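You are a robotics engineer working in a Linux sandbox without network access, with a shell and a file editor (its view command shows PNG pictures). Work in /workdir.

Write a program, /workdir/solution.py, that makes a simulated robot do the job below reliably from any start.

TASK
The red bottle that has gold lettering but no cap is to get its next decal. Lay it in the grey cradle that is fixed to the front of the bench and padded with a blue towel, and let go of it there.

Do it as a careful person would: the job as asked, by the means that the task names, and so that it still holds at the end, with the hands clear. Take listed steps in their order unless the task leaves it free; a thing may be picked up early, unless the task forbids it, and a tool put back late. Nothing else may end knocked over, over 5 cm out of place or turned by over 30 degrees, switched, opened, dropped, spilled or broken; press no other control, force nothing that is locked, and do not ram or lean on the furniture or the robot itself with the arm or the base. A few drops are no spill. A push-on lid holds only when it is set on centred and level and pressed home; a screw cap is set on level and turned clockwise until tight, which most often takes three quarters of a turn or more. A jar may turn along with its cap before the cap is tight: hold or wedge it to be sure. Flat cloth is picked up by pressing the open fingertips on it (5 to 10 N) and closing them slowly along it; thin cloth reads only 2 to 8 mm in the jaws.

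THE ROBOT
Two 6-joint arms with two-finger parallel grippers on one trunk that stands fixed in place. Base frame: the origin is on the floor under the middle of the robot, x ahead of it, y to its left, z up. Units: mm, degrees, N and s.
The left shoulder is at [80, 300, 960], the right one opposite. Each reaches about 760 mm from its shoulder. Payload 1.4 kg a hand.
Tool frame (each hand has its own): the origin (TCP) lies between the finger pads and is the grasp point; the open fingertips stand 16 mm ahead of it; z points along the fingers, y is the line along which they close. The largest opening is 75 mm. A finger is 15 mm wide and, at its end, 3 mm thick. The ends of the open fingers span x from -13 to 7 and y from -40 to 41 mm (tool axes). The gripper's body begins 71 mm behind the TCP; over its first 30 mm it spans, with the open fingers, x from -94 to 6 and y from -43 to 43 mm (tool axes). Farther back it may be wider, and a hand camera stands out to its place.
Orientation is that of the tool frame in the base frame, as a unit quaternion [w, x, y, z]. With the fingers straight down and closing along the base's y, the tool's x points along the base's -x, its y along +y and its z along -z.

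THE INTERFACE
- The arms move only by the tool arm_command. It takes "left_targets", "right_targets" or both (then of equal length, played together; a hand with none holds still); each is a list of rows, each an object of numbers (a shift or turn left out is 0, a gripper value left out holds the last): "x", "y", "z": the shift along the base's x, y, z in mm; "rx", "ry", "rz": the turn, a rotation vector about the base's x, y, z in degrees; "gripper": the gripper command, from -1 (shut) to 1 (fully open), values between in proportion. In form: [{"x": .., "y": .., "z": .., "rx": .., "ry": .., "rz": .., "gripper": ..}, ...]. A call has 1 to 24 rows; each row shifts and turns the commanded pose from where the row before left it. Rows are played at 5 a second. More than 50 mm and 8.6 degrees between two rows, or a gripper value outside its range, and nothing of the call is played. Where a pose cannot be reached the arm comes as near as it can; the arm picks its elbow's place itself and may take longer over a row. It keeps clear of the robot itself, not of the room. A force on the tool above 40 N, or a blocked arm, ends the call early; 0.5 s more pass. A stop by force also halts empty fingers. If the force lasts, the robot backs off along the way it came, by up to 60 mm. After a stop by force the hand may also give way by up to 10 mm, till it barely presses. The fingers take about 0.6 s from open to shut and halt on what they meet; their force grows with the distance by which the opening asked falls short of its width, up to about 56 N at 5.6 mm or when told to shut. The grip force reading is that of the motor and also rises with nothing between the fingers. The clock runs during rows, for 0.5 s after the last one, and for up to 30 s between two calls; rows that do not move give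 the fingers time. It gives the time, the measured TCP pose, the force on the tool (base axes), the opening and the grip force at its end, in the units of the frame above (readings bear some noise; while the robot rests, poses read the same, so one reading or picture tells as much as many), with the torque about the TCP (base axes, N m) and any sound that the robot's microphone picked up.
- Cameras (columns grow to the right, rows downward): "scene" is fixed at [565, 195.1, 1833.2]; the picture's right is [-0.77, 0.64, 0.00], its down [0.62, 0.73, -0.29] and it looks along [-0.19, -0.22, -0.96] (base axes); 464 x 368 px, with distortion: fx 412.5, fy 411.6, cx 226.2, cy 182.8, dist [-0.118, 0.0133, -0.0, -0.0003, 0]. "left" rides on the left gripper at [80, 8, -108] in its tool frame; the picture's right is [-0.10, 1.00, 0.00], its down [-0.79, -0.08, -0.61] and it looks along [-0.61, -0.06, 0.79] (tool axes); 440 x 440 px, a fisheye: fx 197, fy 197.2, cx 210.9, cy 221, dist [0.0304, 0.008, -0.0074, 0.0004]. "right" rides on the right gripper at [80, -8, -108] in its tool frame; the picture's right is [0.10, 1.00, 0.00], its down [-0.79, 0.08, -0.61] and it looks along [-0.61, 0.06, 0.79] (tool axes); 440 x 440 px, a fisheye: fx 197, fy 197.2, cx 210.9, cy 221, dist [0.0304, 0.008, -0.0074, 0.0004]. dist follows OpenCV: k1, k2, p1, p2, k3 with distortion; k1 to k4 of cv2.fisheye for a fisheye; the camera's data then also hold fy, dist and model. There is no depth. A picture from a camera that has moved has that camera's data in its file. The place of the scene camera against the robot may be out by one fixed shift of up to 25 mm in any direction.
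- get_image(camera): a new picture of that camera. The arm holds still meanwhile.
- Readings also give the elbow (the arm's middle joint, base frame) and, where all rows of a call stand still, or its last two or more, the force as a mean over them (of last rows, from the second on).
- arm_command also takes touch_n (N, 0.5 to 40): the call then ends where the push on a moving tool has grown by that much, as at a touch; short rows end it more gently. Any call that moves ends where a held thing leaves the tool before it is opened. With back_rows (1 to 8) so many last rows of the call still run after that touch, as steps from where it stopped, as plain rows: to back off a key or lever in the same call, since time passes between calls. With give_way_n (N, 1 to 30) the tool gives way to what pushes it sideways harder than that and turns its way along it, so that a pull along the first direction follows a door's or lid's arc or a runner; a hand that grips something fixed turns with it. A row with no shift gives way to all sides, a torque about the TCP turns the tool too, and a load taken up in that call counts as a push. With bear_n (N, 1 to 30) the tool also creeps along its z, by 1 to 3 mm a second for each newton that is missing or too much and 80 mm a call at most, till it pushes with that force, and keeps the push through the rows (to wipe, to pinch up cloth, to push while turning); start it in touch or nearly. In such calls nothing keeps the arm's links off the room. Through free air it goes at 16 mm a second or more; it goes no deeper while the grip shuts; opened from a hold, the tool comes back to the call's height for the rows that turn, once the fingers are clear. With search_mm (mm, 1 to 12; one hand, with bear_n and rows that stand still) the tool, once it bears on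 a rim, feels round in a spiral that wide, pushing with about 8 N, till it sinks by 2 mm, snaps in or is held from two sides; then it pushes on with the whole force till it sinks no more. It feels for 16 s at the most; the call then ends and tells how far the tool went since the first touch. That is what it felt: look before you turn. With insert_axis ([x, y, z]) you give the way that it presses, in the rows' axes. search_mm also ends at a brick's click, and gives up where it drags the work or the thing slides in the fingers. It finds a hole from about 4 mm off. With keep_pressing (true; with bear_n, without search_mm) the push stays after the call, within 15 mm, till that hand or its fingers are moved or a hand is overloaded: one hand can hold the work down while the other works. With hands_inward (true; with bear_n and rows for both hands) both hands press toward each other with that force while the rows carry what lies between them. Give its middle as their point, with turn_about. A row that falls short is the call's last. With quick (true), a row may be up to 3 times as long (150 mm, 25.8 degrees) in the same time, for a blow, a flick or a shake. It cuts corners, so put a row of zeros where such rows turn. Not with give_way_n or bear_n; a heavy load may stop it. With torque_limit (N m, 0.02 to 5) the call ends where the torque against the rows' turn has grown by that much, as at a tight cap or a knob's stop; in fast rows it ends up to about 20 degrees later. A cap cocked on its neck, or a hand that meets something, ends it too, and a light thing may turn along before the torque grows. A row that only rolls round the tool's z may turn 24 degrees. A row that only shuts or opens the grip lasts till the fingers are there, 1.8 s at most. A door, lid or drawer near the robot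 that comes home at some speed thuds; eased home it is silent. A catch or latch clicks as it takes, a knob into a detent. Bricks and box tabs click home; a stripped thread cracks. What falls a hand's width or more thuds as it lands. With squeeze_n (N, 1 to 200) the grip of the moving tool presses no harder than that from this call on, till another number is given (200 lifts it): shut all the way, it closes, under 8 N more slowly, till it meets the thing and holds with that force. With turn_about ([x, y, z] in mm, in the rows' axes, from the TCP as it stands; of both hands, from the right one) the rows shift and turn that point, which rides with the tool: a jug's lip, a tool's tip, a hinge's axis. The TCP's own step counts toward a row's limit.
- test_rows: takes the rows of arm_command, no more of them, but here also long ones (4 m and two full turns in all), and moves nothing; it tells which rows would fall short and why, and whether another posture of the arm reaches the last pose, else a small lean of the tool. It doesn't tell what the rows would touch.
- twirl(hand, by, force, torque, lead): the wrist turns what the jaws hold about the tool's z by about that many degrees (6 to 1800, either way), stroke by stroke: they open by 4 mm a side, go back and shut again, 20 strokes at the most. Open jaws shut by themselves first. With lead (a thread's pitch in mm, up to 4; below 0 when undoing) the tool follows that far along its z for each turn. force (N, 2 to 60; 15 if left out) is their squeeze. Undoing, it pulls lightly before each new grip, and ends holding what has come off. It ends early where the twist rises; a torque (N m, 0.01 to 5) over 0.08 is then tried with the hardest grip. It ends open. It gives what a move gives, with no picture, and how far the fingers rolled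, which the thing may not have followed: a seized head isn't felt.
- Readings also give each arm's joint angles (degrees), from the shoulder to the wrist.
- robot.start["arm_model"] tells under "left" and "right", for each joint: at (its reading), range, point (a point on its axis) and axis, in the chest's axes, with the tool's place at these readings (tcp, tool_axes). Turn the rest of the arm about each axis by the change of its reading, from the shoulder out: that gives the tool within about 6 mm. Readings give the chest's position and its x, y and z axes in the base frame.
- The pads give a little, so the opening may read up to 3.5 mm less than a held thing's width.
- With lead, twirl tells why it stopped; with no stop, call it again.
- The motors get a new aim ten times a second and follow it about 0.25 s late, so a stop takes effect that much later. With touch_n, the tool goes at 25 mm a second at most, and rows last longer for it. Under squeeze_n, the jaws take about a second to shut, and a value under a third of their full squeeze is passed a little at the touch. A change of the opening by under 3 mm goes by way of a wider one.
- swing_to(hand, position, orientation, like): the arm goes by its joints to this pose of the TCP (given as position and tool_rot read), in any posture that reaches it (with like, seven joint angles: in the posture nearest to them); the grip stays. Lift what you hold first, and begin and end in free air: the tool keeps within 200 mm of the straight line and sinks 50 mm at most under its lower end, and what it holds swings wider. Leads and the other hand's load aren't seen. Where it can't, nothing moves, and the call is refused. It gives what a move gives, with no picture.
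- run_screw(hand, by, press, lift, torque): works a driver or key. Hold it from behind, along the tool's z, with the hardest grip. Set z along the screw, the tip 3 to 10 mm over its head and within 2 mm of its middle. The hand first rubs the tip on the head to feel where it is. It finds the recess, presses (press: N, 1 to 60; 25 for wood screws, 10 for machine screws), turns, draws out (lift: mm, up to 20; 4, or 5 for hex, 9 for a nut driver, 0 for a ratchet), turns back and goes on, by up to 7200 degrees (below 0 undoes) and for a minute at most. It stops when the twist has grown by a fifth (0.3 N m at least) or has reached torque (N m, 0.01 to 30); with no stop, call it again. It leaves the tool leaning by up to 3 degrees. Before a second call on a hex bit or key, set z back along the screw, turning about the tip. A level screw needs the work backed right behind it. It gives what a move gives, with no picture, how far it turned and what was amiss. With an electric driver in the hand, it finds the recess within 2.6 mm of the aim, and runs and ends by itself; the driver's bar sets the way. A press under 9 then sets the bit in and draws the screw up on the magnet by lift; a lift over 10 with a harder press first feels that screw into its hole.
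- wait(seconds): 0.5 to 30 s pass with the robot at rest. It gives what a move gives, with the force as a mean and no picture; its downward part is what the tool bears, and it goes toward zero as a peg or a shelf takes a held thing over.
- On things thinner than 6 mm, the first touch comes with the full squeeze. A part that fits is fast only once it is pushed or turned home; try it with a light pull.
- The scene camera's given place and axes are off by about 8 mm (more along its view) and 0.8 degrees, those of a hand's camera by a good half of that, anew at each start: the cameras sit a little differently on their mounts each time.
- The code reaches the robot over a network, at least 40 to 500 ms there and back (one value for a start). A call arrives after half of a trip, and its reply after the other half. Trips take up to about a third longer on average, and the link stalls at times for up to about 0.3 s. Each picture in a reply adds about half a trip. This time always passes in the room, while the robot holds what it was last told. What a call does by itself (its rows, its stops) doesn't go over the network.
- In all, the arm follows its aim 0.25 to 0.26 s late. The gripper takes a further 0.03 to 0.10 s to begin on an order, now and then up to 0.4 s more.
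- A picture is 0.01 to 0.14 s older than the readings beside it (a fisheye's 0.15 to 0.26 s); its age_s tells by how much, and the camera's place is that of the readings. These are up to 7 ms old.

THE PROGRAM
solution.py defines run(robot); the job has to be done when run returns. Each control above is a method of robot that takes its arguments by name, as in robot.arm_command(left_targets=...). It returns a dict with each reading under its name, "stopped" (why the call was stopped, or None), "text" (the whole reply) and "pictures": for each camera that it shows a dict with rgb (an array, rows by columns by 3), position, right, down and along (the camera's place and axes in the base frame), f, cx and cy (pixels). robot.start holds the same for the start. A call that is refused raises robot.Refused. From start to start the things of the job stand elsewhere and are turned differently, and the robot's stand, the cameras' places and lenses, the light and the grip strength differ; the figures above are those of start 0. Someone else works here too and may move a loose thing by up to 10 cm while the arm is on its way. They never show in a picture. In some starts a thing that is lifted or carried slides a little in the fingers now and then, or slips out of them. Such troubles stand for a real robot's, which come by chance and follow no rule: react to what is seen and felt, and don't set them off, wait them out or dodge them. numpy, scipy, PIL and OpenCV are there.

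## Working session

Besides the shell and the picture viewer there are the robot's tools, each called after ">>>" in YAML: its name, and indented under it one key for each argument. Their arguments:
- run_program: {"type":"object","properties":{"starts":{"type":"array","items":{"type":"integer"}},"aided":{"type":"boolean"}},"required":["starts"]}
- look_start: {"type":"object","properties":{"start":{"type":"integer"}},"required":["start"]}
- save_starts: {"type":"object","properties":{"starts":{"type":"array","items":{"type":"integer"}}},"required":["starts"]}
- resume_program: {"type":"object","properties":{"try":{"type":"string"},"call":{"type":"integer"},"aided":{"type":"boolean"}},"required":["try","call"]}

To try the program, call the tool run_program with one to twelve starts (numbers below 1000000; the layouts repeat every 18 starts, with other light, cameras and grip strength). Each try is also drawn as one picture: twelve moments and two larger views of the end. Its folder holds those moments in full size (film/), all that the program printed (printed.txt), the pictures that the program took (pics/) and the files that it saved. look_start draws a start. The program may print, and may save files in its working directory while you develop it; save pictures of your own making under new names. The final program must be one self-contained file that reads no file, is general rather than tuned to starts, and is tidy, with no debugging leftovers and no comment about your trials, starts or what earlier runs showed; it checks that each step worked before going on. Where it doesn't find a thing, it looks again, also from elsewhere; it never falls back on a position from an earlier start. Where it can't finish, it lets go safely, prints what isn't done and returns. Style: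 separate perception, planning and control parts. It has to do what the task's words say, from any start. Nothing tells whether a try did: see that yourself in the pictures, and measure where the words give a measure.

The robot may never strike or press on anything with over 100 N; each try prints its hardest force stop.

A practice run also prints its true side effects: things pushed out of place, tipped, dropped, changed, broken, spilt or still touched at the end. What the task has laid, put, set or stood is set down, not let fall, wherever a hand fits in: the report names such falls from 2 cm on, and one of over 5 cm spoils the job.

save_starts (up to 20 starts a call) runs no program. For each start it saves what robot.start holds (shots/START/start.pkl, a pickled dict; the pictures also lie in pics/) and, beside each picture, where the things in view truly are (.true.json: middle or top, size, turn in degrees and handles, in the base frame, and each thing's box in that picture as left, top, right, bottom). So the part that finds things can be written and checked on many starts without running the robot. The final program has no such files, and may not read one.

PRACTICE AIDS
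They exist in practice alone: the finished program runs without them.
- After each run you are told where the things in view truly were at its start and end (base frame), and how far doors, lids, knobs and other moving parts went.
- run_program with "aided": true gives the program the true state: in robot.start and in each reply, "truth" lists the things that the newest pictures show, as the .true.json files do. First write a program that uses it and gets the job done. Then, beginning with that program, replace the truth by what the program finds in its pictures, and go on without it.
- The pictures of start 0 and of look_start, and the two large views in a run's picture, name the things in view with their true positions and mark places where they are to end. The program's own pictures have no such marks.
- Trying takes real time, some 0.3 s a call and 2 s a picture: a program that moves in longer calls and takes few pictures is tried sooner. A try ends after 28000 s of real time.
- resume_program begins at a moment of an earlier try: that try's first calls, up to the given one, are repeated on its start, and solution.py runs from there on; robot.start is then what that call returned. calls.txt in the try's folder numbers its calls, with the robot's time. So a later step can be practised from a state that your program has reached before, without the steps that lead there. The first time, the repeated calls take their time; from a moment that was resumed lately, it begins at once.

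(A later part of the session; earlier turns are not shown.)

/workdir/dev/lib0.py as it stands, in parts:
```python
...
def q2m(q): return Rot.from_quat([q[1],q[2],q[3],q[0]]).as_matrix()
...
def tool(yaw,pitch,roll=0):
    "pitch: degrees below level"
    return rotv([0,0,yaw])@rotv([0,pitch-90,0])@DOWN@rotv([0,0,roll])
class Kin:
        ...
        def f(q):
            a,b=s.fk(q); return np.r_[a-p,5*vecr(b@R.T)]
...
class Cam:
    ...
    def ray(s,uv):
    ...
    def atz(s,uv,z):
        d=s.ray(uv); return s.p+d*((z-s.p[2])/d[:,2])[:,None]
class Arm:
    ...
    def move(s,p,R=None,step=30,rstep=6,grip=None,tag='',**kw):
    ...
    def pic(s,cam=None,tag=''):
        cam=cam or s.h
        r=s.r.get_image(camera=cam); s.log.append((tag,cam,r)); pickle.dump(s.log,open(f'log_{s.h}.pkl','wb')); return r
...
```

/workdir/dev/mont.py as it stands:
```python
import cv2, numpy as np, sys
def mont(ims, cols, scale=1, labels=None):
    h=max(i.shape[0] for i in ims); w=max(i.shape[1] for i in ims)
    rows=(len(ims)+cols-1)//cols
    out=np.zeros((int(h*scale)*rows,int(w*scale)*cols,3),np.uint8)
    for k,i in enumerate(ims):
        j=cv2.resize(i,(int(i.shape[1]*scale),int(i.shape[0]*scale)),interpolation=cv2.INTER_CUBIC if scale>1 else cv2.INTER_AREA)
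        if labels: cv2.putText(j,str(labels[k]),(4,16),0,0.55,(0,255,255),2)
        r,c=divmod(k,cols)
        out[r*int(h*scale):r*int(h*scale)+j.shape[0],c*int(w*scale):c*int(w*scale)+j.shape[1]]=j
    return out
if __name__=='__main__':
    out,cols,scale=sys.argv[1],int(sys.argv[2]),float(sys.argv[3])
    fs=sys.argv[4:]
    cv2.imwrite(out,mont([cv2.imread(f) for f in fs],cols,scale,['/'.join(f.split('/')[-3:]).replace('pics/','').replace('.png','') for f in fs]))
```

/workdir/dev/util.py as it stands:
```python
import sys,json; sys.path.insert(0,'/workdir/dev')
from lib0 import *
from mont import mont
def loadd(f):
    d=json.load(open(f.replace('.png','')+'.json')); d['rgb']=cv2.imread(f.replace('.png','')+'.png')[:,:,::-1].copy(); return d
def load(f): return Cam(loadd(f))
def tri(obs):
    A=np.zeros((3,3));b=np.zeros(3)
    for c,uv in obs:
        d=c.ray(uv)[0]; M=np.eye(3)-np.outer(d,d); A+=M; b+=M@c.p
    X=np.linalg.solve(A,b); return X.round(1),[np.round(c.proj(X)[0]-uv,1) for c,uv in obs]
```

>>> resume_program:
  try: "003_start0"
  call: 33
  aided: true

```text
start 0: the program ran to its end; ended at 55 s after 8 calls; force stops 0; side effects: work bottle is still touched; picture: runs/004_start0/film.png
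truly, at the start (base frame, mm): decorated bottle middle [582.0, 205.0, 982.0], turned -18.0 degrees; bottle cradle top [475.0, -106.0, 912.0], turned -90.0 degrees; gold stripe decal middle [391.0, -292.0, 880.0], its own corners [[391.0, -187.0, 880.0], [384.0, -398.0, 880.0], [391.0, -398.0, 880.0], [398.0, -187.0, 880.0]], 100% lying open; small rubber squeegee middle [427.0, -227.0, 883.0], turned -180.0 degrees; blue towel middle [405.0, -97.0, 914.0], its own corners [[453.0, -33.0, 905.0], [455.0, -162.0, 914.0], [452.0, -154.0, 923.0], [445.0, -25.0, 911.0]], 51% lying open; band decal sheet middle [566.0, -339.0, 923.0], its own corners [[449.0, -233.0, 922.0], [433.0, -422.0, 923.0], [682.0, -444.0, 923.0], [698.0, -255.0, 923.0]], 100% lying open; band decal sheet middle [566.0, -346.0, 922.0], its own corners [[444.0, -248.0, 922.0], [439.0, -438.0, 923.0], [688.0, -444.0, 923.0], [693.0, -254.0, 923.0]], 100% lying open; beige tub middle [578.0, -383.0, 899.0], turned -90.0 degrees; black tray middle [608.0, -356.0, 917.0], turned -90.0 degrees; large rubber squeegee middle [549.0, 99.0, 883.0], turned -76.0 degrees; bottle swab middle [556.0, 399.0, 886.0], turned 15.0 degrees; sponge middle [440.0, 600.0, 896.0]; wipe sachet middle [619.0, 456.0, 882.0]; drinking flask middle [575.0, 515.0, 989.0], turned -90.0 degrees; seal decal middle [648.0, -184.0, 936.0], its own corners [[625.0, -178.0, 937.0], [642.0, -207.0, 936.0], [671.0, -190.0, 937.0], [654.0, -161.0, 936.0]], 100% lying open; stripe decal sheet middle [675.0, -358.0, 922.0], its own corners [[589.0, -250.0, 922.0], [601.0, -475.0, 922.0], [761.0, -466.0, 922.0], [749.0, -242.0, 922.0]], 100% lying open
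truly, at the end (base frame, mm): decorated bottle middle [494.0, 80.0, 1080.0], turned -48.0 degrees; bottle cradle top [475.0, -106.0, 912.0], turned -90.0 degrees; blue towel middle [405.0, -97.0, 914.0], its own corners [[453.0, -33.0, 905.0], [455.0, -162.0, 914.0], [452.0, -154.0, 923.0], [445.0, -25.0, 911.0]], 51% lying open; large rubber squeegee middle [549.0, 99.0, 883.0], turned -76.0 degrees; band decal middle [647.0, -60.0, 936.0], its own corners [[627.0, 28.0, 937.0], [631.0, -148.0, 937.0], [667.0, -147.0, 937.0], [663.0, 28.0, 937.0]], 100% lying open; name decal middle [695.0, -10.0, 936.0], its own corners [[676.0, -54.0, 936.0], [708.0, -56.0, 937.0], [714.0, 34.0, 936.0], [682.0, 36.0, 936.0]], 100% lying open; small rubber squeegee middle [427.0, -227.0, 883.0], turned -180.0 degrees; seal decal middle [702.0, -105.0, 936.0], its own corners [[690.0, -84.0, 937.0], [681.0, -117.0, 937.0], [714.0, -126.0, 936.0], [723.0, -93.0, 936.0]], 100% lying open; grey tub middle [726.0, -34.0, 906.0], turned -90.0 degrees; seal decal middle [648.0, -184.0, 936.0], its own corners [[625.0, -178.0, 937.0], [642.0, -207.0, 936.0], [671.0, -190.0, 937.0], [654.0, -161.0, 936.0]], 100% lying open; white tray liner middle [728.0, -78.0, 937.0], its own corners [[584.0, 57.0, 945.0], [584.0, -213.0, 946.0], [873.0, -213.0, 936.0], [873.0, 57.0, 936.0]], 100% lying open; decal tray middle [741.0, -78.0, 938.0], turned -90.0 degrees; seal decal middle [700.0, -160.0, 936.0], its own corners [[680.0, -146.0, 936.0], [686.0, -180.0, 936.0], [720.0, -174.0, 937.0], [714.0, -140.0, 936.0]], 100% lying open; pink tub middle [690.0, -177.0, 906.0], turned -101.0 degrees; gold stripe decal middle [391.0, -292.0, 880.0], its own corners [[391.0, -187.0, 880.0], [384.0, -398.0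, 880.0], [391.0, -398.0, 880.0], [398.0, -187.0, 880.0]], 100% lying open; lid middle [575.0, 515.0, 1090.0], turned -90.0 degrees
   [487.0, 70.0, 1092.0] 45 tool pitch 29.8 y elev 4.0
   [486.0, 70.0, 1102.0] 48 tool pitch 32.5 y elev 4.2
   [487.0, 72.0, 1098.0] 52 tool pitch 36.6 y elev 4.4
   [490.0, 76.0, 1094.0] 61 tool pitch 40.4 y elev 4.4
```

```bash
cd /workdir; cat > dev/e4.py <<'E'
def run(robot):
    c=Cam(robot.start['pictures']['scene']); f=c.rgb.astype(float); m=((f[...,2]>1.8*f[...,0]+10)&(f[...,2]>1.5*f[...,1])).astype(np.uint8)
    n,l,s,ce=cv2.connectedComponentsWithStats(m); C=c.atz(ce[1+np.argmax(s[1:,4])],920)[0]+[70,-9,-40]
    L=Arm(robot,'left'); R=Arm(robot,'right'); L.show=R.show=lambda *a:None
    L.move([L.cp[0]-10,L.cp[1],1040],tool(0,75)); L.move([310,300,1160],tool(-10,30)); L.pic()
    R.move([R.cp[0]-10,R.cp[1],1040],tool(0,75)); R.move([330,-250,1100],tool(20,15)); R.pic()
    L.move(C+[-30,70,280],tool(-50,35))
    L.move(C+[-15,85,190],tool(-55,42)); L.pic()
    L.move(C+[15,75,160],tool(-75,40)); L.pic()
E
cat dev/lib0.py dev/lib1.py dev/e4.py > solution.py
python3 - <<'E'
import sys; sys.path.insert(0,'dev')
from util import *
d='runs/003_start0/pics/'
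ims=[cv2.convertScaleAbs(cv2.imread(d+n+'.png')[180:340,70:370],alpha=1.6) for n in ('008_left','012_left')]
cv2.imwrite('dev/m1.png',mont(ims,1,3))
E
```

```text
(no output)
```

View /workdir/dev/m1.png

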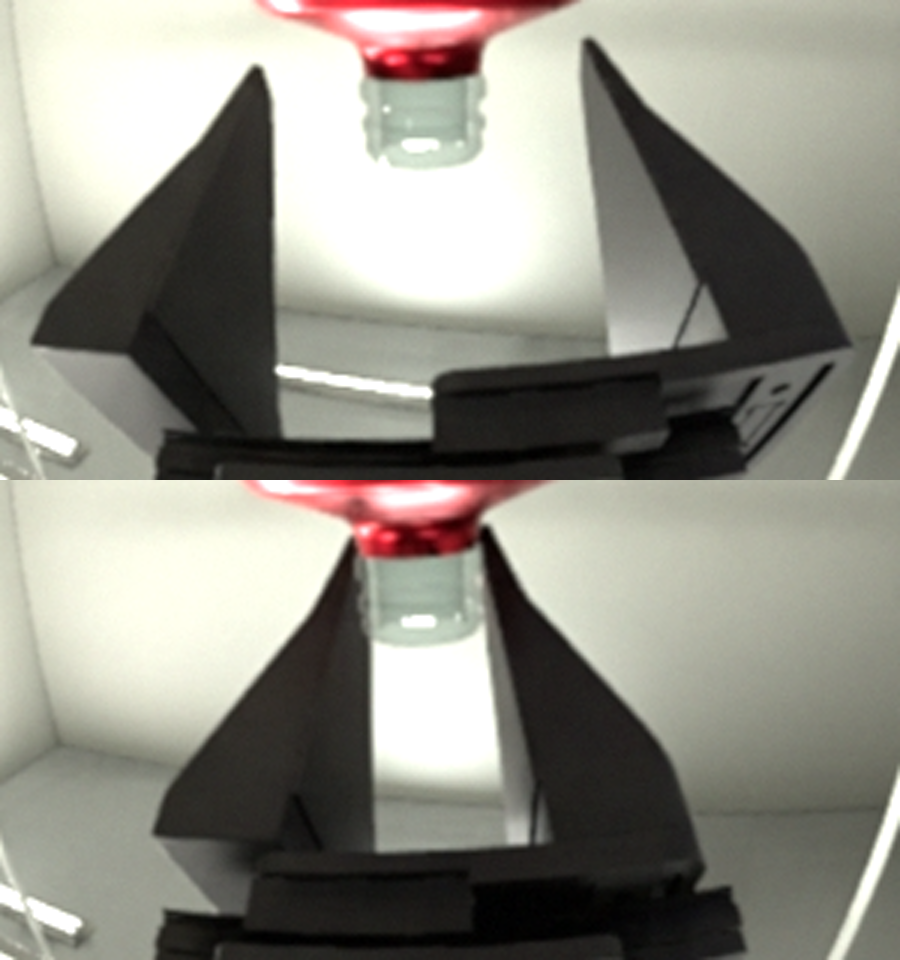

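>>> run_program:
  starts: [3,4,9,13,10,7]

```text
start 3: the program ran to its end; ended at 20 s after 11 calls; force stops 0; side effects: none; picture: runs/005_start3/film.png
truly, at the start (base frame, mm): decorated bottle middle [469.0, 299.0, 982.0], turned 174.0 degrees; bottle cradle top [525.0, -6.0, 912.0], turned -90.0 degrees; gold stripe decal middle [441.0, -192.0, 880.0], its own corners [[441.0, -87.0, 880.0], [434.0, -298.0, 880.0], [441.0, -298.0, 880.0], [448.0, -87.0, 880.0]], 100% lying open; small rubber squeegee middle [477.0, -127.0, 883.0], turned -180.0 degrees; sponge middle [490.0, 700.0, 896.0]; band decal sheet middle [616.0, -246.0, 922.0], its own corners [[494.0, -148.0, 922.0], [489.0, -338.0, 923.0], [738.0, -344.0, 923.0], [743.0, -154.0, 923.0]], 100% lying open; band decal sheet middle [616.0, -239.0, 923.0], its own corners [[499.0, -133.0, 922.0], [483.0, -322.0, 923.0], [732.0, -344.0, 923.0], [748.0, -155.0, 923.0]], 100% lying open; beige tub middle [628.0, -283.0, 899.0], turned -90.0 degrees; wad of backing paper middle [447.0, 858.0, 898.0], turned -90.0 degrees; blue towel middle [455.0, 3.0, 914.0], its own corners [[503.0, 67.0, 905.0], [505.0, -62.0, 914.0], [502.0, -54.0, 923.0], [495.0, 75.0, 911.0]], 51% lying open; black tray middle [658.0, -256.0, 917.0], turned -90.0 degrees; wad of backing paper middle [471.0, 928.0, 898.0], turned -90.0 degrees; bottle swab middle [606.0, 499.0, 886.0], turned 15.0 degrees; stripe decal sheet middle [725.0, -258.0, 922.0], its own corners [[639.0, -150.0, 922.0], [651.0, -375.0, 922.0], [811.0, -366.0, 922.0], [799.0, -142.0, 922.0]], 100% lying open
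truly, at the end (base frame, mm): decorated bottle middle [469.0, 299.0, 982.0], turned 174.0 degrees; bottle cradle top [525.0, -6.0, 912.0], turned -90.0 degrees; blue towel middle [455.0, 3.0, 914.0], its own corners [[503.0, 67.0, 905.0], [505.0, -62.0, 914.0], [502.0, -54.0, 923.0], [495.0, 75.0, 911.0]], 51% lying open; band decal middle [697.0, 40.0, 936.0], its own corners [[677.0, 128.0, 937.0], [681.0, -48.0, 937.0], [717.0, -47.0, 937.0], [713.0, 128.0, 937.0]], 100% lying open; name decal middle [745.0, 90.0, 936.0], its own corners [[726.0, 46.0, 936.0], [758.0, 44.0, 937.0], [764.0, 134.0, 936.0], [732.0, 136.0, 936.0]], 100% lying open; seal decal middle [698.0, -84.0, 936.0], its own corners [[675.0, -78.0, 937.0], [692.0, -107.0, 936.0], [721.0, -90.0, 937.0], [704.0, -61.0, 936.0]], 100% lying open; large rubber squeegee middle [599.0, 199.0, 883.0], turned -76.0 degrees; seal decal middle [752.0, -5.0, 936.0], its own corners [[740.0, 16.0, 937.0], [731.0, -17.0, 937.0], [764.0, -26.0, 936.0], [773.0, 7.0, 936.0]], 100% lying open; white tray liner middle [778.0, 22.0, 937.0], its own corners [[634.0, 157.0, 945.0], [634.0, -113.0, 946.0], [923.0, -113.0, 936.0], [923.0, 157.0, 936.0]], 100% lying open; seal decal middle [750.0, -60.0, 936.0], its own corners [[730.0, -46.0, 936.0], [736.0, -80.0, 936.0], [770.0, -74.0, 937.0], [764.0, -40.0, 936.0]], 100% lying open; grey tub middle [776.0, 66.0, 906.0], turned -90.0 degrees; small rubber squeegee middle [477.0, -127.0, 883.0], turned -180.0 degrees; pink tub middle [740.0, -77.0, 906.0], turned -101.0 degrees; decal tray middle [791.0, 22.0, 938.0], turned -90.0 degrees; gold stripe decal middle [441.0, -192.0, 880.0], its own corners [[441.0, -87.0, 880.0], [434.0, -298.0, 880.0], [441.0, -298.0,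 880.0], [448.0, -87.0, 880.0]], 100% lying open; seal decal middle [810.0, -89.0, 936.0], its own corners [[795.0, -70.0, 937.0], [791.0, -104.0, 936.0], [825.0, -108.0, 937.0], [829.0, -74.0, 937.0]], 100% lying open

start 4: the program ran to its end; ended at 15 s after 11 calls; force stops 0; side effects: none; picture: runs/005_start4/film.png
truly, at the start (base frame, mm): decorated bottle middle [496.0, 242.0, 982.0], turned 163.0 degrees; bottle cradle top [425.0, -106.0, 912.0], turned -90.0 degrees; gold stripe decal middle [341.0, -292.0, 880.0], its own corners [[341.0, -187.0, 880.0], [334.0, -398.0, 880.0], [341.0, -398.0, 880.0], [348.0, -187.0, 880.0]], 100% lying open; drinking flask middle [525.0, 515.0, 989.0], turned -90.0 degrees; bottle swab middle [506.0, 399.0, 886.0], turned 15.0 degrees; lid middle [525.0, 515.0, 1090.0], turned -90.0 degrees; small rubber squeegee middle [377.0, -227.0, 883.0], turned -180.0 degrees; large rubber squeegee middle [499.0, 99.0, 883.0], turned -76.0 degrees; band decal sheet middle [516.0, -346.0, 922.0], its own corners [[394.0, -248.0, 922.0], [389.0, -438.0, 923.0], [638.0, -444.0, 923.0], [643.0, -254.0, 923.0]], 100% lying open; band decal sheet middle [516.0, -339.0, 923.0], its own corners [[399.0, -233.0, 922.0], [383.0, -422.0, 923.0], [632.0, -444.0, 923.0], [648.0, -255.0, 923.0]], 100% lying open; beige tub middle [528.0, -383.0, 899.0], turned -90.0 degrees; sponge middle [390.0, 600.0, 896.0]; wipe sachet middle [569.0, 456.0, 882.0]; black tray middle [558.0, -356.0, 917.0], turned -90.0 degrees; blue towel middle [355.0, -97.0, 914.0], its own corners [[403.0, -33.0, 905.0], [405.0, -162.0, 914.0], [402.0, -154.0, 923.0], [395.0, -25.0, 911.0]], 51% lying open; stripe decal sheet middle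 [625.0, -358.0, 922.0], its own corners [[539.0, -250.0, 922.0], [551.0, -475.0, 922.0], [711.0, -466.0, 922.0], [699.0, -242.0, 922.0]], 100% lying open
truly, at the end (base frame, mm): decorated bottle middle [496.0, 242.0, 982.0], turned 163.0 degrees; bottle cradle top [425.0, -106.0, 912.0], turned -90.0 degrees; blue towel middle [355.0, -97.0, 914.0], its own corners [[403.0, -33.0, 905.0], [405.0, -162.0, 914.0], [402.0, -154.0, 923.0], [395.0, -25.0, 911.0]], 51% lying open; large rubber squeegee middle [499.0, 99.0, 883.0], turned -76.0 degrees; band decal middle [597.0, -60.0, 936.0], its own corners [[577.0, 28.0, 937.0], [581.0, -148.0, 937.0], [617.0, -147.0, 937.0], [613.0, 28.0, 937.0]], 100% lying open; gold stripe decal middle [341.0, -292.0, 880.0], its own corners [[341.0, -187.0, 880.0], [334.0, -398.0, 880.0], [341.0, -398.0, 880.0], [348.0, -187.0, 880.0]], 100% lying open; small rubber squeegee middle [377.0, -227.0, 883.0], turned -180.0 degrees; name decal middle [645.0, -10.0, 936.0], its own corners [[626.0, -54.0, 936.0], [658.0, -56.0, 937.0], [664.0, 34.0, 936.0], [632.0, 36.0, 936.0]], 100% lying open; seal decal middle [652.0, -105.0, 936.0], its own corners [[640.0, -84.0, 937.0], [631.0, -117.0, 937.0], [664.0, -126.0, 936.0], [673.0, -93.0, 936.0]], 100% lying open; seal decal middle [598.0, -184.0, 936.0], its own corners [[575.0, -178.0, 937.0], [592.0, -207.0, 936.0], [621.0, -190.0, 937.0], [604.0, -161.0, 936.0]], 100% lying open; grey tub middle [676.0, -34.0, 906.0], turned -90.0 degrees; white tray liner middle [678.0, -78.0, 937.0], its own corners [[534.0, 57.0, 945.0], [534.0, -213.0, 946.0], [823.0, -213.0, 936.0], [823.0, 57.0, 936.0]], 100% lying open; band decal sheet middle [516.0, -339.0, 923.0], its own corners [[399.0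, -233.0, 922.0], [383.0, -422.0, 923.0], [632.0, -444.0, 923.0], [648.0, -255.0, 923.0]], 100% lying open; band decal sheet middle [516.0, -346.0, 922.0], its own corners [[394.0, -248.0, 922.0], [389.0, -438.0, 923.0], [638.0, -444.0, 923.0], [643.0, -254.0, 923.0]], 100% lying open; seal decal middle [650.0, -160.0, 936.0], its own corners [[630.0, -146.0, 936.0], [636.0, -180.0, 936.0], [670.0, -174.0, 937.0], [664.0, -140.0, 936.0]], 100% lying open; decal tray middle [691.0, -78.0, 938.0], turned -90.0 degrees

start 9: the program ran to its end; ended at 15 s after 11 calls; force stops 0; side effects: none; picture: runs/005_start9/film.png
truly, at the start (base frame, mm): decorated bottle middle [661.0, 304.0, 982.0], turned 96.0 degrees; bottle cradle top [525.0, -6.0, 912.0], turned -90.0 degrees; gold stripe decal middle [441.0, -192.0, 880.0], its own corners [[441.0, -87.0, 880.0], [434.0, -298.0, 880.0], [441.0, -298.0, 880.0], [448.0, -87.0, 880.0]], 100% lying open; small rubber squeegee middle [477.0, -127.0, 883.0], turned -180.0 degrees; large rubber squeegee middle [599.0, 199.0, 883.0], turned -76.0 degrees; band decal sheet middle [616.0, -246.0, 922.0], its own corners [[494.0, -148.0, 922.0], [489.0, -338.0, 923.0], [738.0, -344.0, 923.0], [743.0, -154.0, 923.0]], 100% lying open; band decal sheet middle [616.0, -239.0, 923.0], its own corners [[499.0, -133.0, 922.0], [483.0, -322.0, 923.0], [732.0, -344.0, 923.0], [748.0, -155.0, 923.0]], 100% lying open; beige tub middle [628.0, -283.0, 899.0], turned -90.0 degrees; blue towel middle [455.0, 3.0, 914.0], its own corners [[503.0, 67.0, 905.0], [505.0, -62.0, 914.0], [502.0, -54.0, 923.0], [495.0, 75.0, 911.0]], 51% lying open; black tray middle [658.0, -256.0, 917.0], turned -90.0 degrees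; bottle swab middle [606.0, 499.0, 886.0], turned 15.0 degrees; stripe decal sheet middle [725.0, -258.0, 922.0], its own corners [[639.0, -150.0, 922.0], [651.0, -375.0, 922.0], [811.0, -366.0, 922.0], [799.0, -142.0, 922.0]], 100% lying open; sponge middle [490.0, 700.0, 896.0]; wipe sachet middle [669.0, 556.0, 882.0]
truly, at the end (base frame, mm): decorated bottle middle [661.0, 304.0, 982.0], turned 96.0 degrees; bottle cradle top [525.0, -6.0, 912.0], turned -90.0 degrees; blue towel middle [455.0, 3.0, 914.0], its own corners [[503.0, 67.0, 905.0], [505.0, -62.0, 914.0], [502.0, -54.0, 923.0], [495.0, 75.0, 911.0]], 51% lying open; band decal middle [697.0, 40.0, 936.0], its own corners [[677.0, 128.0, 937.0], [681.0, -48.0, 937.0], [717.0, -47.0, 937.0], [713.0, 128.0, 937.0]], 100% lying open; large rubber squeegee middle [599.0, 199.0, 883.0], turned -76.0 degrees; name decal middle [745.0, 90.0, 936.0], its own corners [[726.0, 46.0, 936.0], [758.0, 44.0, 937.0], [764.0, 134.0, 936.0], [732.0, 136.0, 936.0]], 100% lying open; seal decal middle [698.0, -84.0, 936.0], its own corners [[675.0, -78.0, 937.0], [692.0, -107.0, 936.0], [721.0, -90.0, 937.0], [704.0, -61.0, 936.0]], 100% lying open; seal decal middle [752.0, -5.0, 936.0], its own corners [[740.0, 16.0, 937.0], [731.0, -17.0, 937.0], [764.0, -26.0, 936.0], [773.0, 7.0, 936.0]], 100% lying open; gold stripe decal middle [441.0, -192.0, 880.0], its own corners [[441.0, -87.0, 880.0], [434.0, -298.0, 880.0], [441.0, -298.0, 880.0], [448.0, -87.0, 880.0]], 100% lying open; small rubber squeegee middle [477.0, -127.0, 883.0], turned -180.0 degrees; white tray liner middle [778.0, 22.0, 937.0], its own corners [[634.0, 157.0, 945.0], [634.0, -113.0, 946.0], [923.0, -113.0, 936.0], [923.0, 157.0, 936.0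]], 100% lying open; grey tub middle [776.0, 66.0, 906.0], turned -90.0 degrees; seal decal middle [750.0, -60.0, 936.0], its own corners [[730.0, -46.0, 936.0], [736.0, -80.0, 936.0], [770.0, -74.0, 937.0], [764.0, -40.0, 936.0]], 100% lying open; decal tray middle [791.0, 22.0, 938.0], turned -90.0 degrees; pink tub middle [740.0, -77.0, 906.0], turned -101.0 degrees; name decal sheet middle [852.0, 45.0, 937.0], its own corners [[781.0, 148.0, 937.0], [788.0, -62.0, 937.0], [923.0, -58.0, 937.0], [916.0, 152.0, 936.0]], 100% lying open

start 13: the program ran to its end; ended at 16 s after 11 calls; force stops 0; side effects: none; picture: runs/005_start13/film.png
truly, at the start (base frame, mm): decorated bottle middle [547.0, 242.0, 982.0], turned 2.0 degrees; bottle cradle top [575.0, -56.0, 912.0], turned -90.0 degrees; gold stripe decal middle [491.0, -242.0, 880.0], its own corners [[491.0, -137.0, 880.0], [484.0, -348.0, 880.0], [491.0, -348.0, 880.0], [498.0, -137.0, 880.0]], 100% lying open; small rubber squeegee middle [527.0, -177.0, 883.0], turned -180.0 degrees; band decal sheet middle [666.0, -289.0, 923.0], its own corners [[549.0, -183.0, 922.0], [533.0, -372.0, 923.0], [782.0, -394.0, 923.0], [798.0, -205.0, 923.0]], 100% lying open; band decal sheet middle [666.0, -296.0, 922.0], its own corners [[544.0, -198.0, 922.0], [539.0, -388.0, 923.0], [788.0, -394.0, 923.0], [793.0, -204.0, 923.0]], 100% lying open; blue towel middle [505.0, -47.0, 914.0], its own corners [[553.0, 17.0, 905.0], [555.0, -112.0, 914.0], [552.0, -104.0, 923.0], [545.0, 25.0, 911.0]], 51% lying open; beige tub middle [678.0, -333.0, 899.0], turned -90.0 degrees; black tray middle [708.0, -306.0, 917.0], turned -90.0 degrees; large rubber squeegee middle [649.0, 149.0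, 883.0], turned -76.0 degrees; stripe decal sheet middle [775.0, -308.0, 922.0], its own corners [[689.0, -200.0, 922.0], [701.0, -425.0, 922.0], [861.0, -416.0, 922.0], [849.0, -192.0, 922.0]], 100% lying open; seal decal middle [748.0, -134.0, 936.0], its own corners [[725.0, -128.0, 937.0], [742.0, -157.0, 936.0], [771.0, -140.0, 937.0], [754.0, -111.0, 936.0]], 100% lying open; sponge middle [540.0, 650.0, 896.0]; pink tub middle [790.0, -127.0, 906.0], turned -101.0 degrees; bottle swab middle [656.0, 449.0, 886.0], turned 15.0 degrees; seal decal middle [800.0, -110.0, 936.0], its own corners [[780.0, -96.0, 936.0], [786.0, -130.0, 936.0], [820.0, -124.0, 937.0], [814.0, -90.0, 936.0]], 100% lying open
truly, at the end (base frame, mm): decorated bottle middle [547.0, 242.0, 982.0], turned 2.0 degrees; bottle cradle top [575.0, -56.0, 912.0], turned -90.0 degrees; blue towel middle [505.0, -47.0, 914.0], its own corners [[553.0, 17.0, 905.0], [555.0, -112.0, 914.0], [552.0, -104.0, 923.0], [545.0, 25.0, 911.0]], 51% lying open; large rubber squeegee middle [649.0, 149.0, 883.0], turned -76.0 degrees; band decal middle [747.0, -10.0, 936.0], its own corners [[727.0, 78.0, 937.0], [731.0, -98.0, 937.0], [767.0, -97.0, 937.0], [763.0, 78.0, 937.0]], 100% lying open; name decal middle [795.0, 40.0, 936.0], its own corners [[776.0, -4.0, 936.0], [808.0, -6.0, 937.0], [814.0, 84.0, 936.0], [782.0, 86.0, 936.0]], 100% lying open; small rubber squeegee middle [527.0, -177.0, 883.0], turned -180.0 degrees; seal decal middle [748.0, -134.0, 936.0], its own corners [[725.0, -128.0, 937.0], [742.0, -157.0, 936.0], [771.0, -140.0, 937.0], [754.0, -111.0, 936.0]], 100% lying open; seal decal middle [802.0, -55.0, 936.0], its own corners [[790.0, -34.0, 937.0], [781.0, -67.0, 937.0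], [814.0, -76.0, 936.0], [823.0, -43.0, 936.0]], 100% lying open; gold stripe decal middle [491.0, -242.0, 880.0], its own corners [[491.0, -137.0, 880.0], [484.0, -348.0, 880.0], [491.0, -348.0, 880.0], [498.0, -137.0, 880.0]], 100% lying open; grey tub middle [826.0, 16.0, 906.0], turned -90.0 degrees; white tray liner middle [828.0, -28.0, 937.0], its own corners [[684.0, 107.0, 945.0], [684.0, -163.0, 946.0], [973.0, -163.0, 936.0], [973.0, 107.0, 936.0]], 100% lying open; seal decal middle [800.0, -110.0, 936.0], its own corners [[780.0, -96.0, 936.0], [786.0, -130.0, 936.0], [820.0, -124.0, 937.0], [814.0, -90.0, 936.0]], 100% lying open; decal tray middle [841.0, -28.0, 938.0], turned -90.0 degrees; pink tub middle [790.0, -127.0, 906.0], turned -101.0 degrees; name decal sheet middle [902.0, -5.0, 937.0], its own corners [[831.0, 98.0, 937.0], [838.0, -112.0, 937.0], [973.0, -108.0, 937.0], [966.0, 102.0, 936.0]], 100% lying open

start 10: the program ran to its end; ended at 16 s after 11 calls; force stops 0; side effects: none; picture: runs/005_start10/film.png
truly, at the start (base frame, mm): decorated bottle middle [412.0, 217.0, 982.0], turned 155.0 degrees; bottle cradle top [475.0, -106.0, 912.0], turned -90.0 degrees; gold stripe decal middle [391.0, -292.0, 880.0], its own corners [[391.0, -187.0, 880.0], [384.0, -398.0, 880.0], [391.0, -398.0, 880.0], [398.0, -187.0, 880.0]], 100% lying open; small rubber squeegee middle [427.0, -227.0, 883.0], turned -180.0 degrees; blue towel middle [405.0, -97.0, 914.0], its own corners [[453.0, -33.0, 905.0], [455.0, -162.0, 914.0], [452.0, -154.0, 923.0], [445.0, -25.0, 911.0]], 51% lying open; band decal sheet middle [566.0, -339.0, 923.0], its own corners [[449.0, -233.0, 922.0], [433.0, -422.0, 923.0],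 [682.0, -444.0, 923.0], [698.0, -255.0, 923.0]], 100% lying open; band decal sheet middle [566.0, -346.0, 922.0], its own corners [[444.0, -248.0, 922.0], [439.0, -438.0, 923.0], [688.0, -444.0, 923.0], [693.0, -254.0, 923.0]], 100% lying open; sponge middle [440.0, 600.0, 896.0]; beige tub middle [578.0, -383.0, 899.0], turned -90.0 degrees; black tray middle [608.0, -356.0, 917.0], turned -90.0 degrees; bottle swab middle [556.0, 399.0, 886.0], turned 15.0 degrees; drinking flask middle [575.0, 515.0, 989.0], turned -90.0 degrees; seal decal middle [648.0, -184.0, 936.0], its own corners [[625.0, -178.0, 937.0], [642.0, -207.0, 936.0], [671.0, -190.0, 937.0], [654.0, -161.0, 936.0]], 100% lying open; large rubber squeegee middle [549.0, 99.0, 883.0], turned -76.0 degrees; stripe decal sheet middle [675.0, -358.0, 922.0], its own corners [[589.0, -250.0, 922.0], [601.0, -475.0, 922.0], [761.0, -466.0, 922.0], [749.0, -242.0, 922.0]], 100% lying open; pink tub middle [690.0, -177.0, 906.0], turned -101.0 degrees
truly, at the end (base frame, mm): decorated bottle middle [412.0, 217.0, 982.0], turned 155.0 degrees; bottle cradle top [475.0, -106.0, 912.0], turned -90.0 degrees; blue towel middle [405.0, -97.0, 914.0], its own corners [[453.0, -33.0, 905.0], [455.0, -162.0, 914.0], [452.0, -154.0, 923.0], [445.0, -25.0, 911.0]], 51% lying open; band decal middle [647.0, -60.0, 936.0], its own corners [[627.0, 28.0, 937.0], [631.0, -148.0, 937.0], [667.0, -147.0, 937.0], [663.0, 28.0, 937.0]], 100% lying open; large rubber squeegee middle [549.0, 99.0, 883.0], turned -76.0 degrees; gold stripe decal middle [391.0, -292.0, 880.0], its own corners [[391.0, -187.0, 880.0], [384.0, -398.0, 880.0], [391.0, -398.0, 880.0], [398.0, -187.0, 880.0]], 100% lying open; name decal middle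 [695.0, -10.0, 936.0], its own corners [[676.0, -54.0, 936.0], [708.0, -56.0, 937.0], [714.0, 34.0, 936.0], [682.0, 36.0, 936.0]], 100% lying open; small rubber squeegee middle [427.0, -227.0, 883.0], turned -180.0 degrees; seal decal middle [648.0, -184.0, 936.0], its own corners [[625.0, -178.0, 937.0], [642.0, -207.0, 936.0], [671.0, -190.0, 937.0], [654.0, -161.0, 936.0]], 100% lying open; seal decal middle [702.0, -105.0, 936.0], its own corners [[690.0, -84.0, 937.0], [681.0, -117.0, 937.0], [714.0, -126.0, 936.0], [723.0, -93.0, 936.0]], 100% lying open; white tray liner middle [728.0, -78.0, 937.0], its own corners [[584.0, 57.0, 945.0], [584.0, -213.0, 946.0], [873.0, -213.0, 936.0], [873.0, 57.0, 936.0]], 100% lying open; seal decal middle [700.0, -160.0, 936.0], its own corners [[680.0, -146.0, 936.0], [686.0, -180.0, 936.0], [720.0, -174.0, 937.0], [714.0, -140.0, 936.0]], 100% lying open; grey tub middle [726.0, -34.0, 906.0], turned -90.0 degrees; pink tub middle [690.0, -177.0, 906.0], turned -101.0 degrees; decal tray middle [741.0, -78.0, 938.0], turned -90.0 degrees; band decal sheet middle [566.0, -339.0, 923.0], its own corners [[449.0, -233.0, 922.0], [433.0, -422.0, 923.0], [682.0, -444.0, 923.0], [698.0, -255.0, 923.0]], 100% lying open

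start 7: the program ran to its end; ended at 15 s after 11 calls; force stops 0; side effects: none; picture: runs/005_start7/film.png
truly, at the start (base frame, mm): decorated bottle middle [622.0, 323.0, 982.0], turned -74.0 degrees; bottle cradle top [525.0, -6.0, 912.0], turned -90.0 degrees; gold stripe decal middle [441.0, -192.0, 880.0], its own corners [[441.0, -87.0, 880.0], [434.0, -298.0, 880.0], [441.0, -298.0, 880.0], [448.0, -87.0, 880.0]], 100% lying open; small rubber squeegee middle [477.0, -127.0, 883.0], turned -180.0 degrees; large rubber squeegee middle [599.0, 199.0, 883.0], turned -76.0 degrees; band decal sheet middle [616.0, -246.0, 922.0], its own corners [[494.0, -148.0, 922.0], [489.0, -338.0, 923.0], [738.0, -344.0, 923.0], [743.0, -154.0, 923.0]], 100% lying open; band decal sheet middle [616.0, -239.0, 923.0], its own corners [[499.0, -133.0, 922.0], [483.0, -322.0, 923.0], [732.0, -344.0, 923.0], [748.0, -155.0, 923.0]], 100% lying open; beige tub middle [628.0, -283.0, 899.0], turned -90.0 degrees; blue towel middle [455.0, 3.0, 914.0], its own corners [[503.0, 67.0, 905.0], [505.0, -62.0, 914.0], [502.0, -54.0, 923.0], [495.0, 75.0, 911.0]], 51% lying open; black tray middle [658.0, -256.0, 917.0], turned -90.0 degrees; bottle swab middle [606.0, 499.0, 886.0], turned 15.0 degrees; stripe decal sheet middle [725.0, -258.0, 922.0], its own corners [[639.0, -150.0, 922.0], [651.0, -375.0, 922.0], [811.0, -366.0, 922.0], [799.0, -142.0, 922.0]], 100% lying open; sponge middle [490.0, 700.0, 896.0]; wipe sachet middle [669.0, 556.0, 882.0]; seal decal middle [698.0, -84.0, 936.0], its own corners [[675.0, -78.0, 937.0], [692.0, -107.0, 936.0], [721.0, -90.0, 937.0], [704.0, -61.0, 936.0]], 100% lying open
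truly, at the end (base frame, mm): decorated bottle middle [622.0, 323.0, 982.0], turned -74.0 degrees; bottle cradle top [525.0, -6.0, 912.0], turned -90.0 degrees; blue towel middle [455.0, 3.0, 914.0], its own corners [[503.0, 67.0, 905.0], [505.0, -62.0, 914.0], [502.0, -54.0, 923.0], [495.0, 75.0, 911.0]], 51% lying open; large rubber squeegee middle [599.0, 199.0, 883.0], turned -76.0 degrees; band decal middle [697.0, 40.0, 936.0], its own corners [[677.0, 128.0, 937.0], [681.0, -48.0, 937.0], [717.0, -47.0, 937.0], [713.0, 128.0, 937.0]], 100% lying open; name decal middle [745.0, 90.0, 936.0], its own corners [[726.0, 46.0, 936.0], [758.0, 44.0, 937.0], [764.0, 134.0, 936.0], [732.0, 136.0, 936.0]], 100% lying open; gold stripe decal middle [441.0, -192.0, 880.0], its own corners [[441.0, -87.0, 880.0], [434.0, -298.0, 880.0], [441.0, -298.0, 880.0], [448.0, -87.0, 880.0]], 100% lying open; seal decal middle [752.0, -5.0, 936.0], its own corners [[740.0, 16.0, 937.0], [731.0, -17.0, 937.0], [764.0, -26.0, 936.0], [773.0, 7.0, 936.0]], 100% lying open; seal decal middle [698.0, -84.0, 936.0], its own corners [[675.0, -78.0, 937.0], [692.0, -107.0, 936.0], [721.0, -90.0, 937.0], [704.0, -61.0, 936.0]], 100% lying open; grey tub middle [776.0, 66.0, 906.0], turned -90.0 degrees; white tray liner middle [778.0, 22.0, 937.0], its own corners [[634.0, 157.0, 945.0], [634.0, -113.0, 946.0], [923.0, -113.0, 936.0], [923.0, 157.0, 936.0]], 100% lying open; decal tray middle [791.0, 22.0, 938.0], turned -90.0 degrees; small rubber squeegee middle [477.0, -127.0, 883.0], turned -180.0 degrees; seal decal middle [750.0, -60.0, 936.0], its own corners [[730.0, -46.0, 936.0], [736.0, -80.0, 936.0], [770.0, -74.0, 937.0], [764.0, -40.0, 936.0]], 100% lying open; pink tub middle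 [740.0, -77.0, 906.0], turned -101.0 degrees; name decal sheet middle [852.0, 45.0, 937.0], its own corners [[781.0, 148.0, 937.0], [788.0, -62.0, 937.0], [923.0, -58.0, 937.0], [916.0, 152.0, 936.0]], 100% lying open
```

```bash
cd /workdir; python3 - <<'E'
import sys; sys.path.insert(0,'dev')
from util import *
np.set_printoptions(suppress=True)
log=pickle.load(open('runs/003_start0/log_left.pkl','rb'))
def toolcam(r,h,dy=0):
    p=np.array(r[h+'_position']);R=q2m(r[h+'_tool_rot']); d=dict(r['pictures'][h]); d['position']=R.T@(d['position']-p)+[0,dy,0]
    for k in('right','down','along'): d[k]=R.T@d[k]
    return Cam(d)
print(list(log[2][2].keys()))
st=pickle.load(open('shots/0/start.pkl','rb'))
for h in ('left','right'): c=toolcam(st,h); print(c.p,c.R.round(3))
px=lambda x,y:np.array([(x+.5)/3-.5+70,(y%480+.5)/3-.5+180])
for n,s,a,b in (('tipA',-1,(257,66),(353,537)),('tipB',1,(587,38),(486,526)),('cornA',-1,(33,343),(153,833)),('cornB',1,(852,345),(697,838)),('kneeA',-1,(50,303),(165,798)),('kneeB',1,(799,242),(664,750)),('waistA',-1,(210,135),(312,607)),('waistB',1,(642,106),(530,600))):
    print(n,tri([(toolcam(st,'left'),px(*a)),(toolcam(st,'left',s*23.9),px(*b))]))
c=toolcam(st,'left')
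for s,p in ((-1,(271,105)),(-1,(273,250)),(-1,(278,400)),(1,(581,75)),(1,(596,210)),(1,(608,345)),(-1,(150,312)),(1,(703,285))):
    d=c.ray(px(*p))[0]; print((c.p+d*(s*37.4-c.p[1])/d[1]).round(1))
ims=[]
for s in (3,9,13):
    l=pickle.load(open(f'runs/005_start{s}/log_left.pkl','rb'))
    ims+=[l[k][2]['pictures']['left']['rgb'][:240,30:410,::-1] for k in (1,2)]
cv2.imwrite('dev/m1.png',mont(ims,2,1.8))
E
```

```text
['stopped', 'text', 'taken', 'truth', 'pictures']
[  80.78195459    7.22032553 -108.74117303] [[-0.097  0.995  0.002]
 [-0.787 -0.076 -0.612]
 [-0.609 -0.061  0.791]]
[  79.2684048    -8.48891571 -108.22803847] [[ 0.096  0.995  0.001]
 [-0.789  0.076 -0.61 ]
 [-0.607  0.058  0.792]]
tipA (array([ 11.6, -40. ,   8.8]), [array([-0.2,  0.1]), array([ 0.2, -0.1])])
tipB (array([12. , 38.4,  8.1]), [array([0.2, 0.2]), array([-0.2, -0.2])])
cornA (array([ 10.5, -63.9, -67.9]), [array([-0.1, -0. ]), array([0.1, 0. ])])
cornB (array([ 13.7,  58.9, -75.7]), [array([-0.1, -3. ]), array([-0.1,  3.3])])
kneeA (array([  9.9, -64.4, -60.1]), [array([-0.3,  1.5]), array([ 0.2, -1.6])])
kneeB (array([ 11.1,  59.8, -57. ]), [array([0.4, 1.3]), array([-0.4, -1.4])])
waistA (array([  7.1, -47.7, -11. ]), [array([-0.2,  0. ]), array([ 0.2, -0. ])])
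waistB (array([  8.2,  45.1, -14.9]), [array([0.3, 0.9]), array([-0.3, -0.9])])
[  3.3 -37.4   4. ]
[-18.5 -37.4 -22.7]
[-38.6 -37.4 -50.7]
[ 1.7 37.4  8.6]
[-19.5  37.4 -16. ]
[-38.2  37.4 -41.1]
[ 18.4 -37.4 -65.8]
[ 18.5  37.4 -66.4]
```

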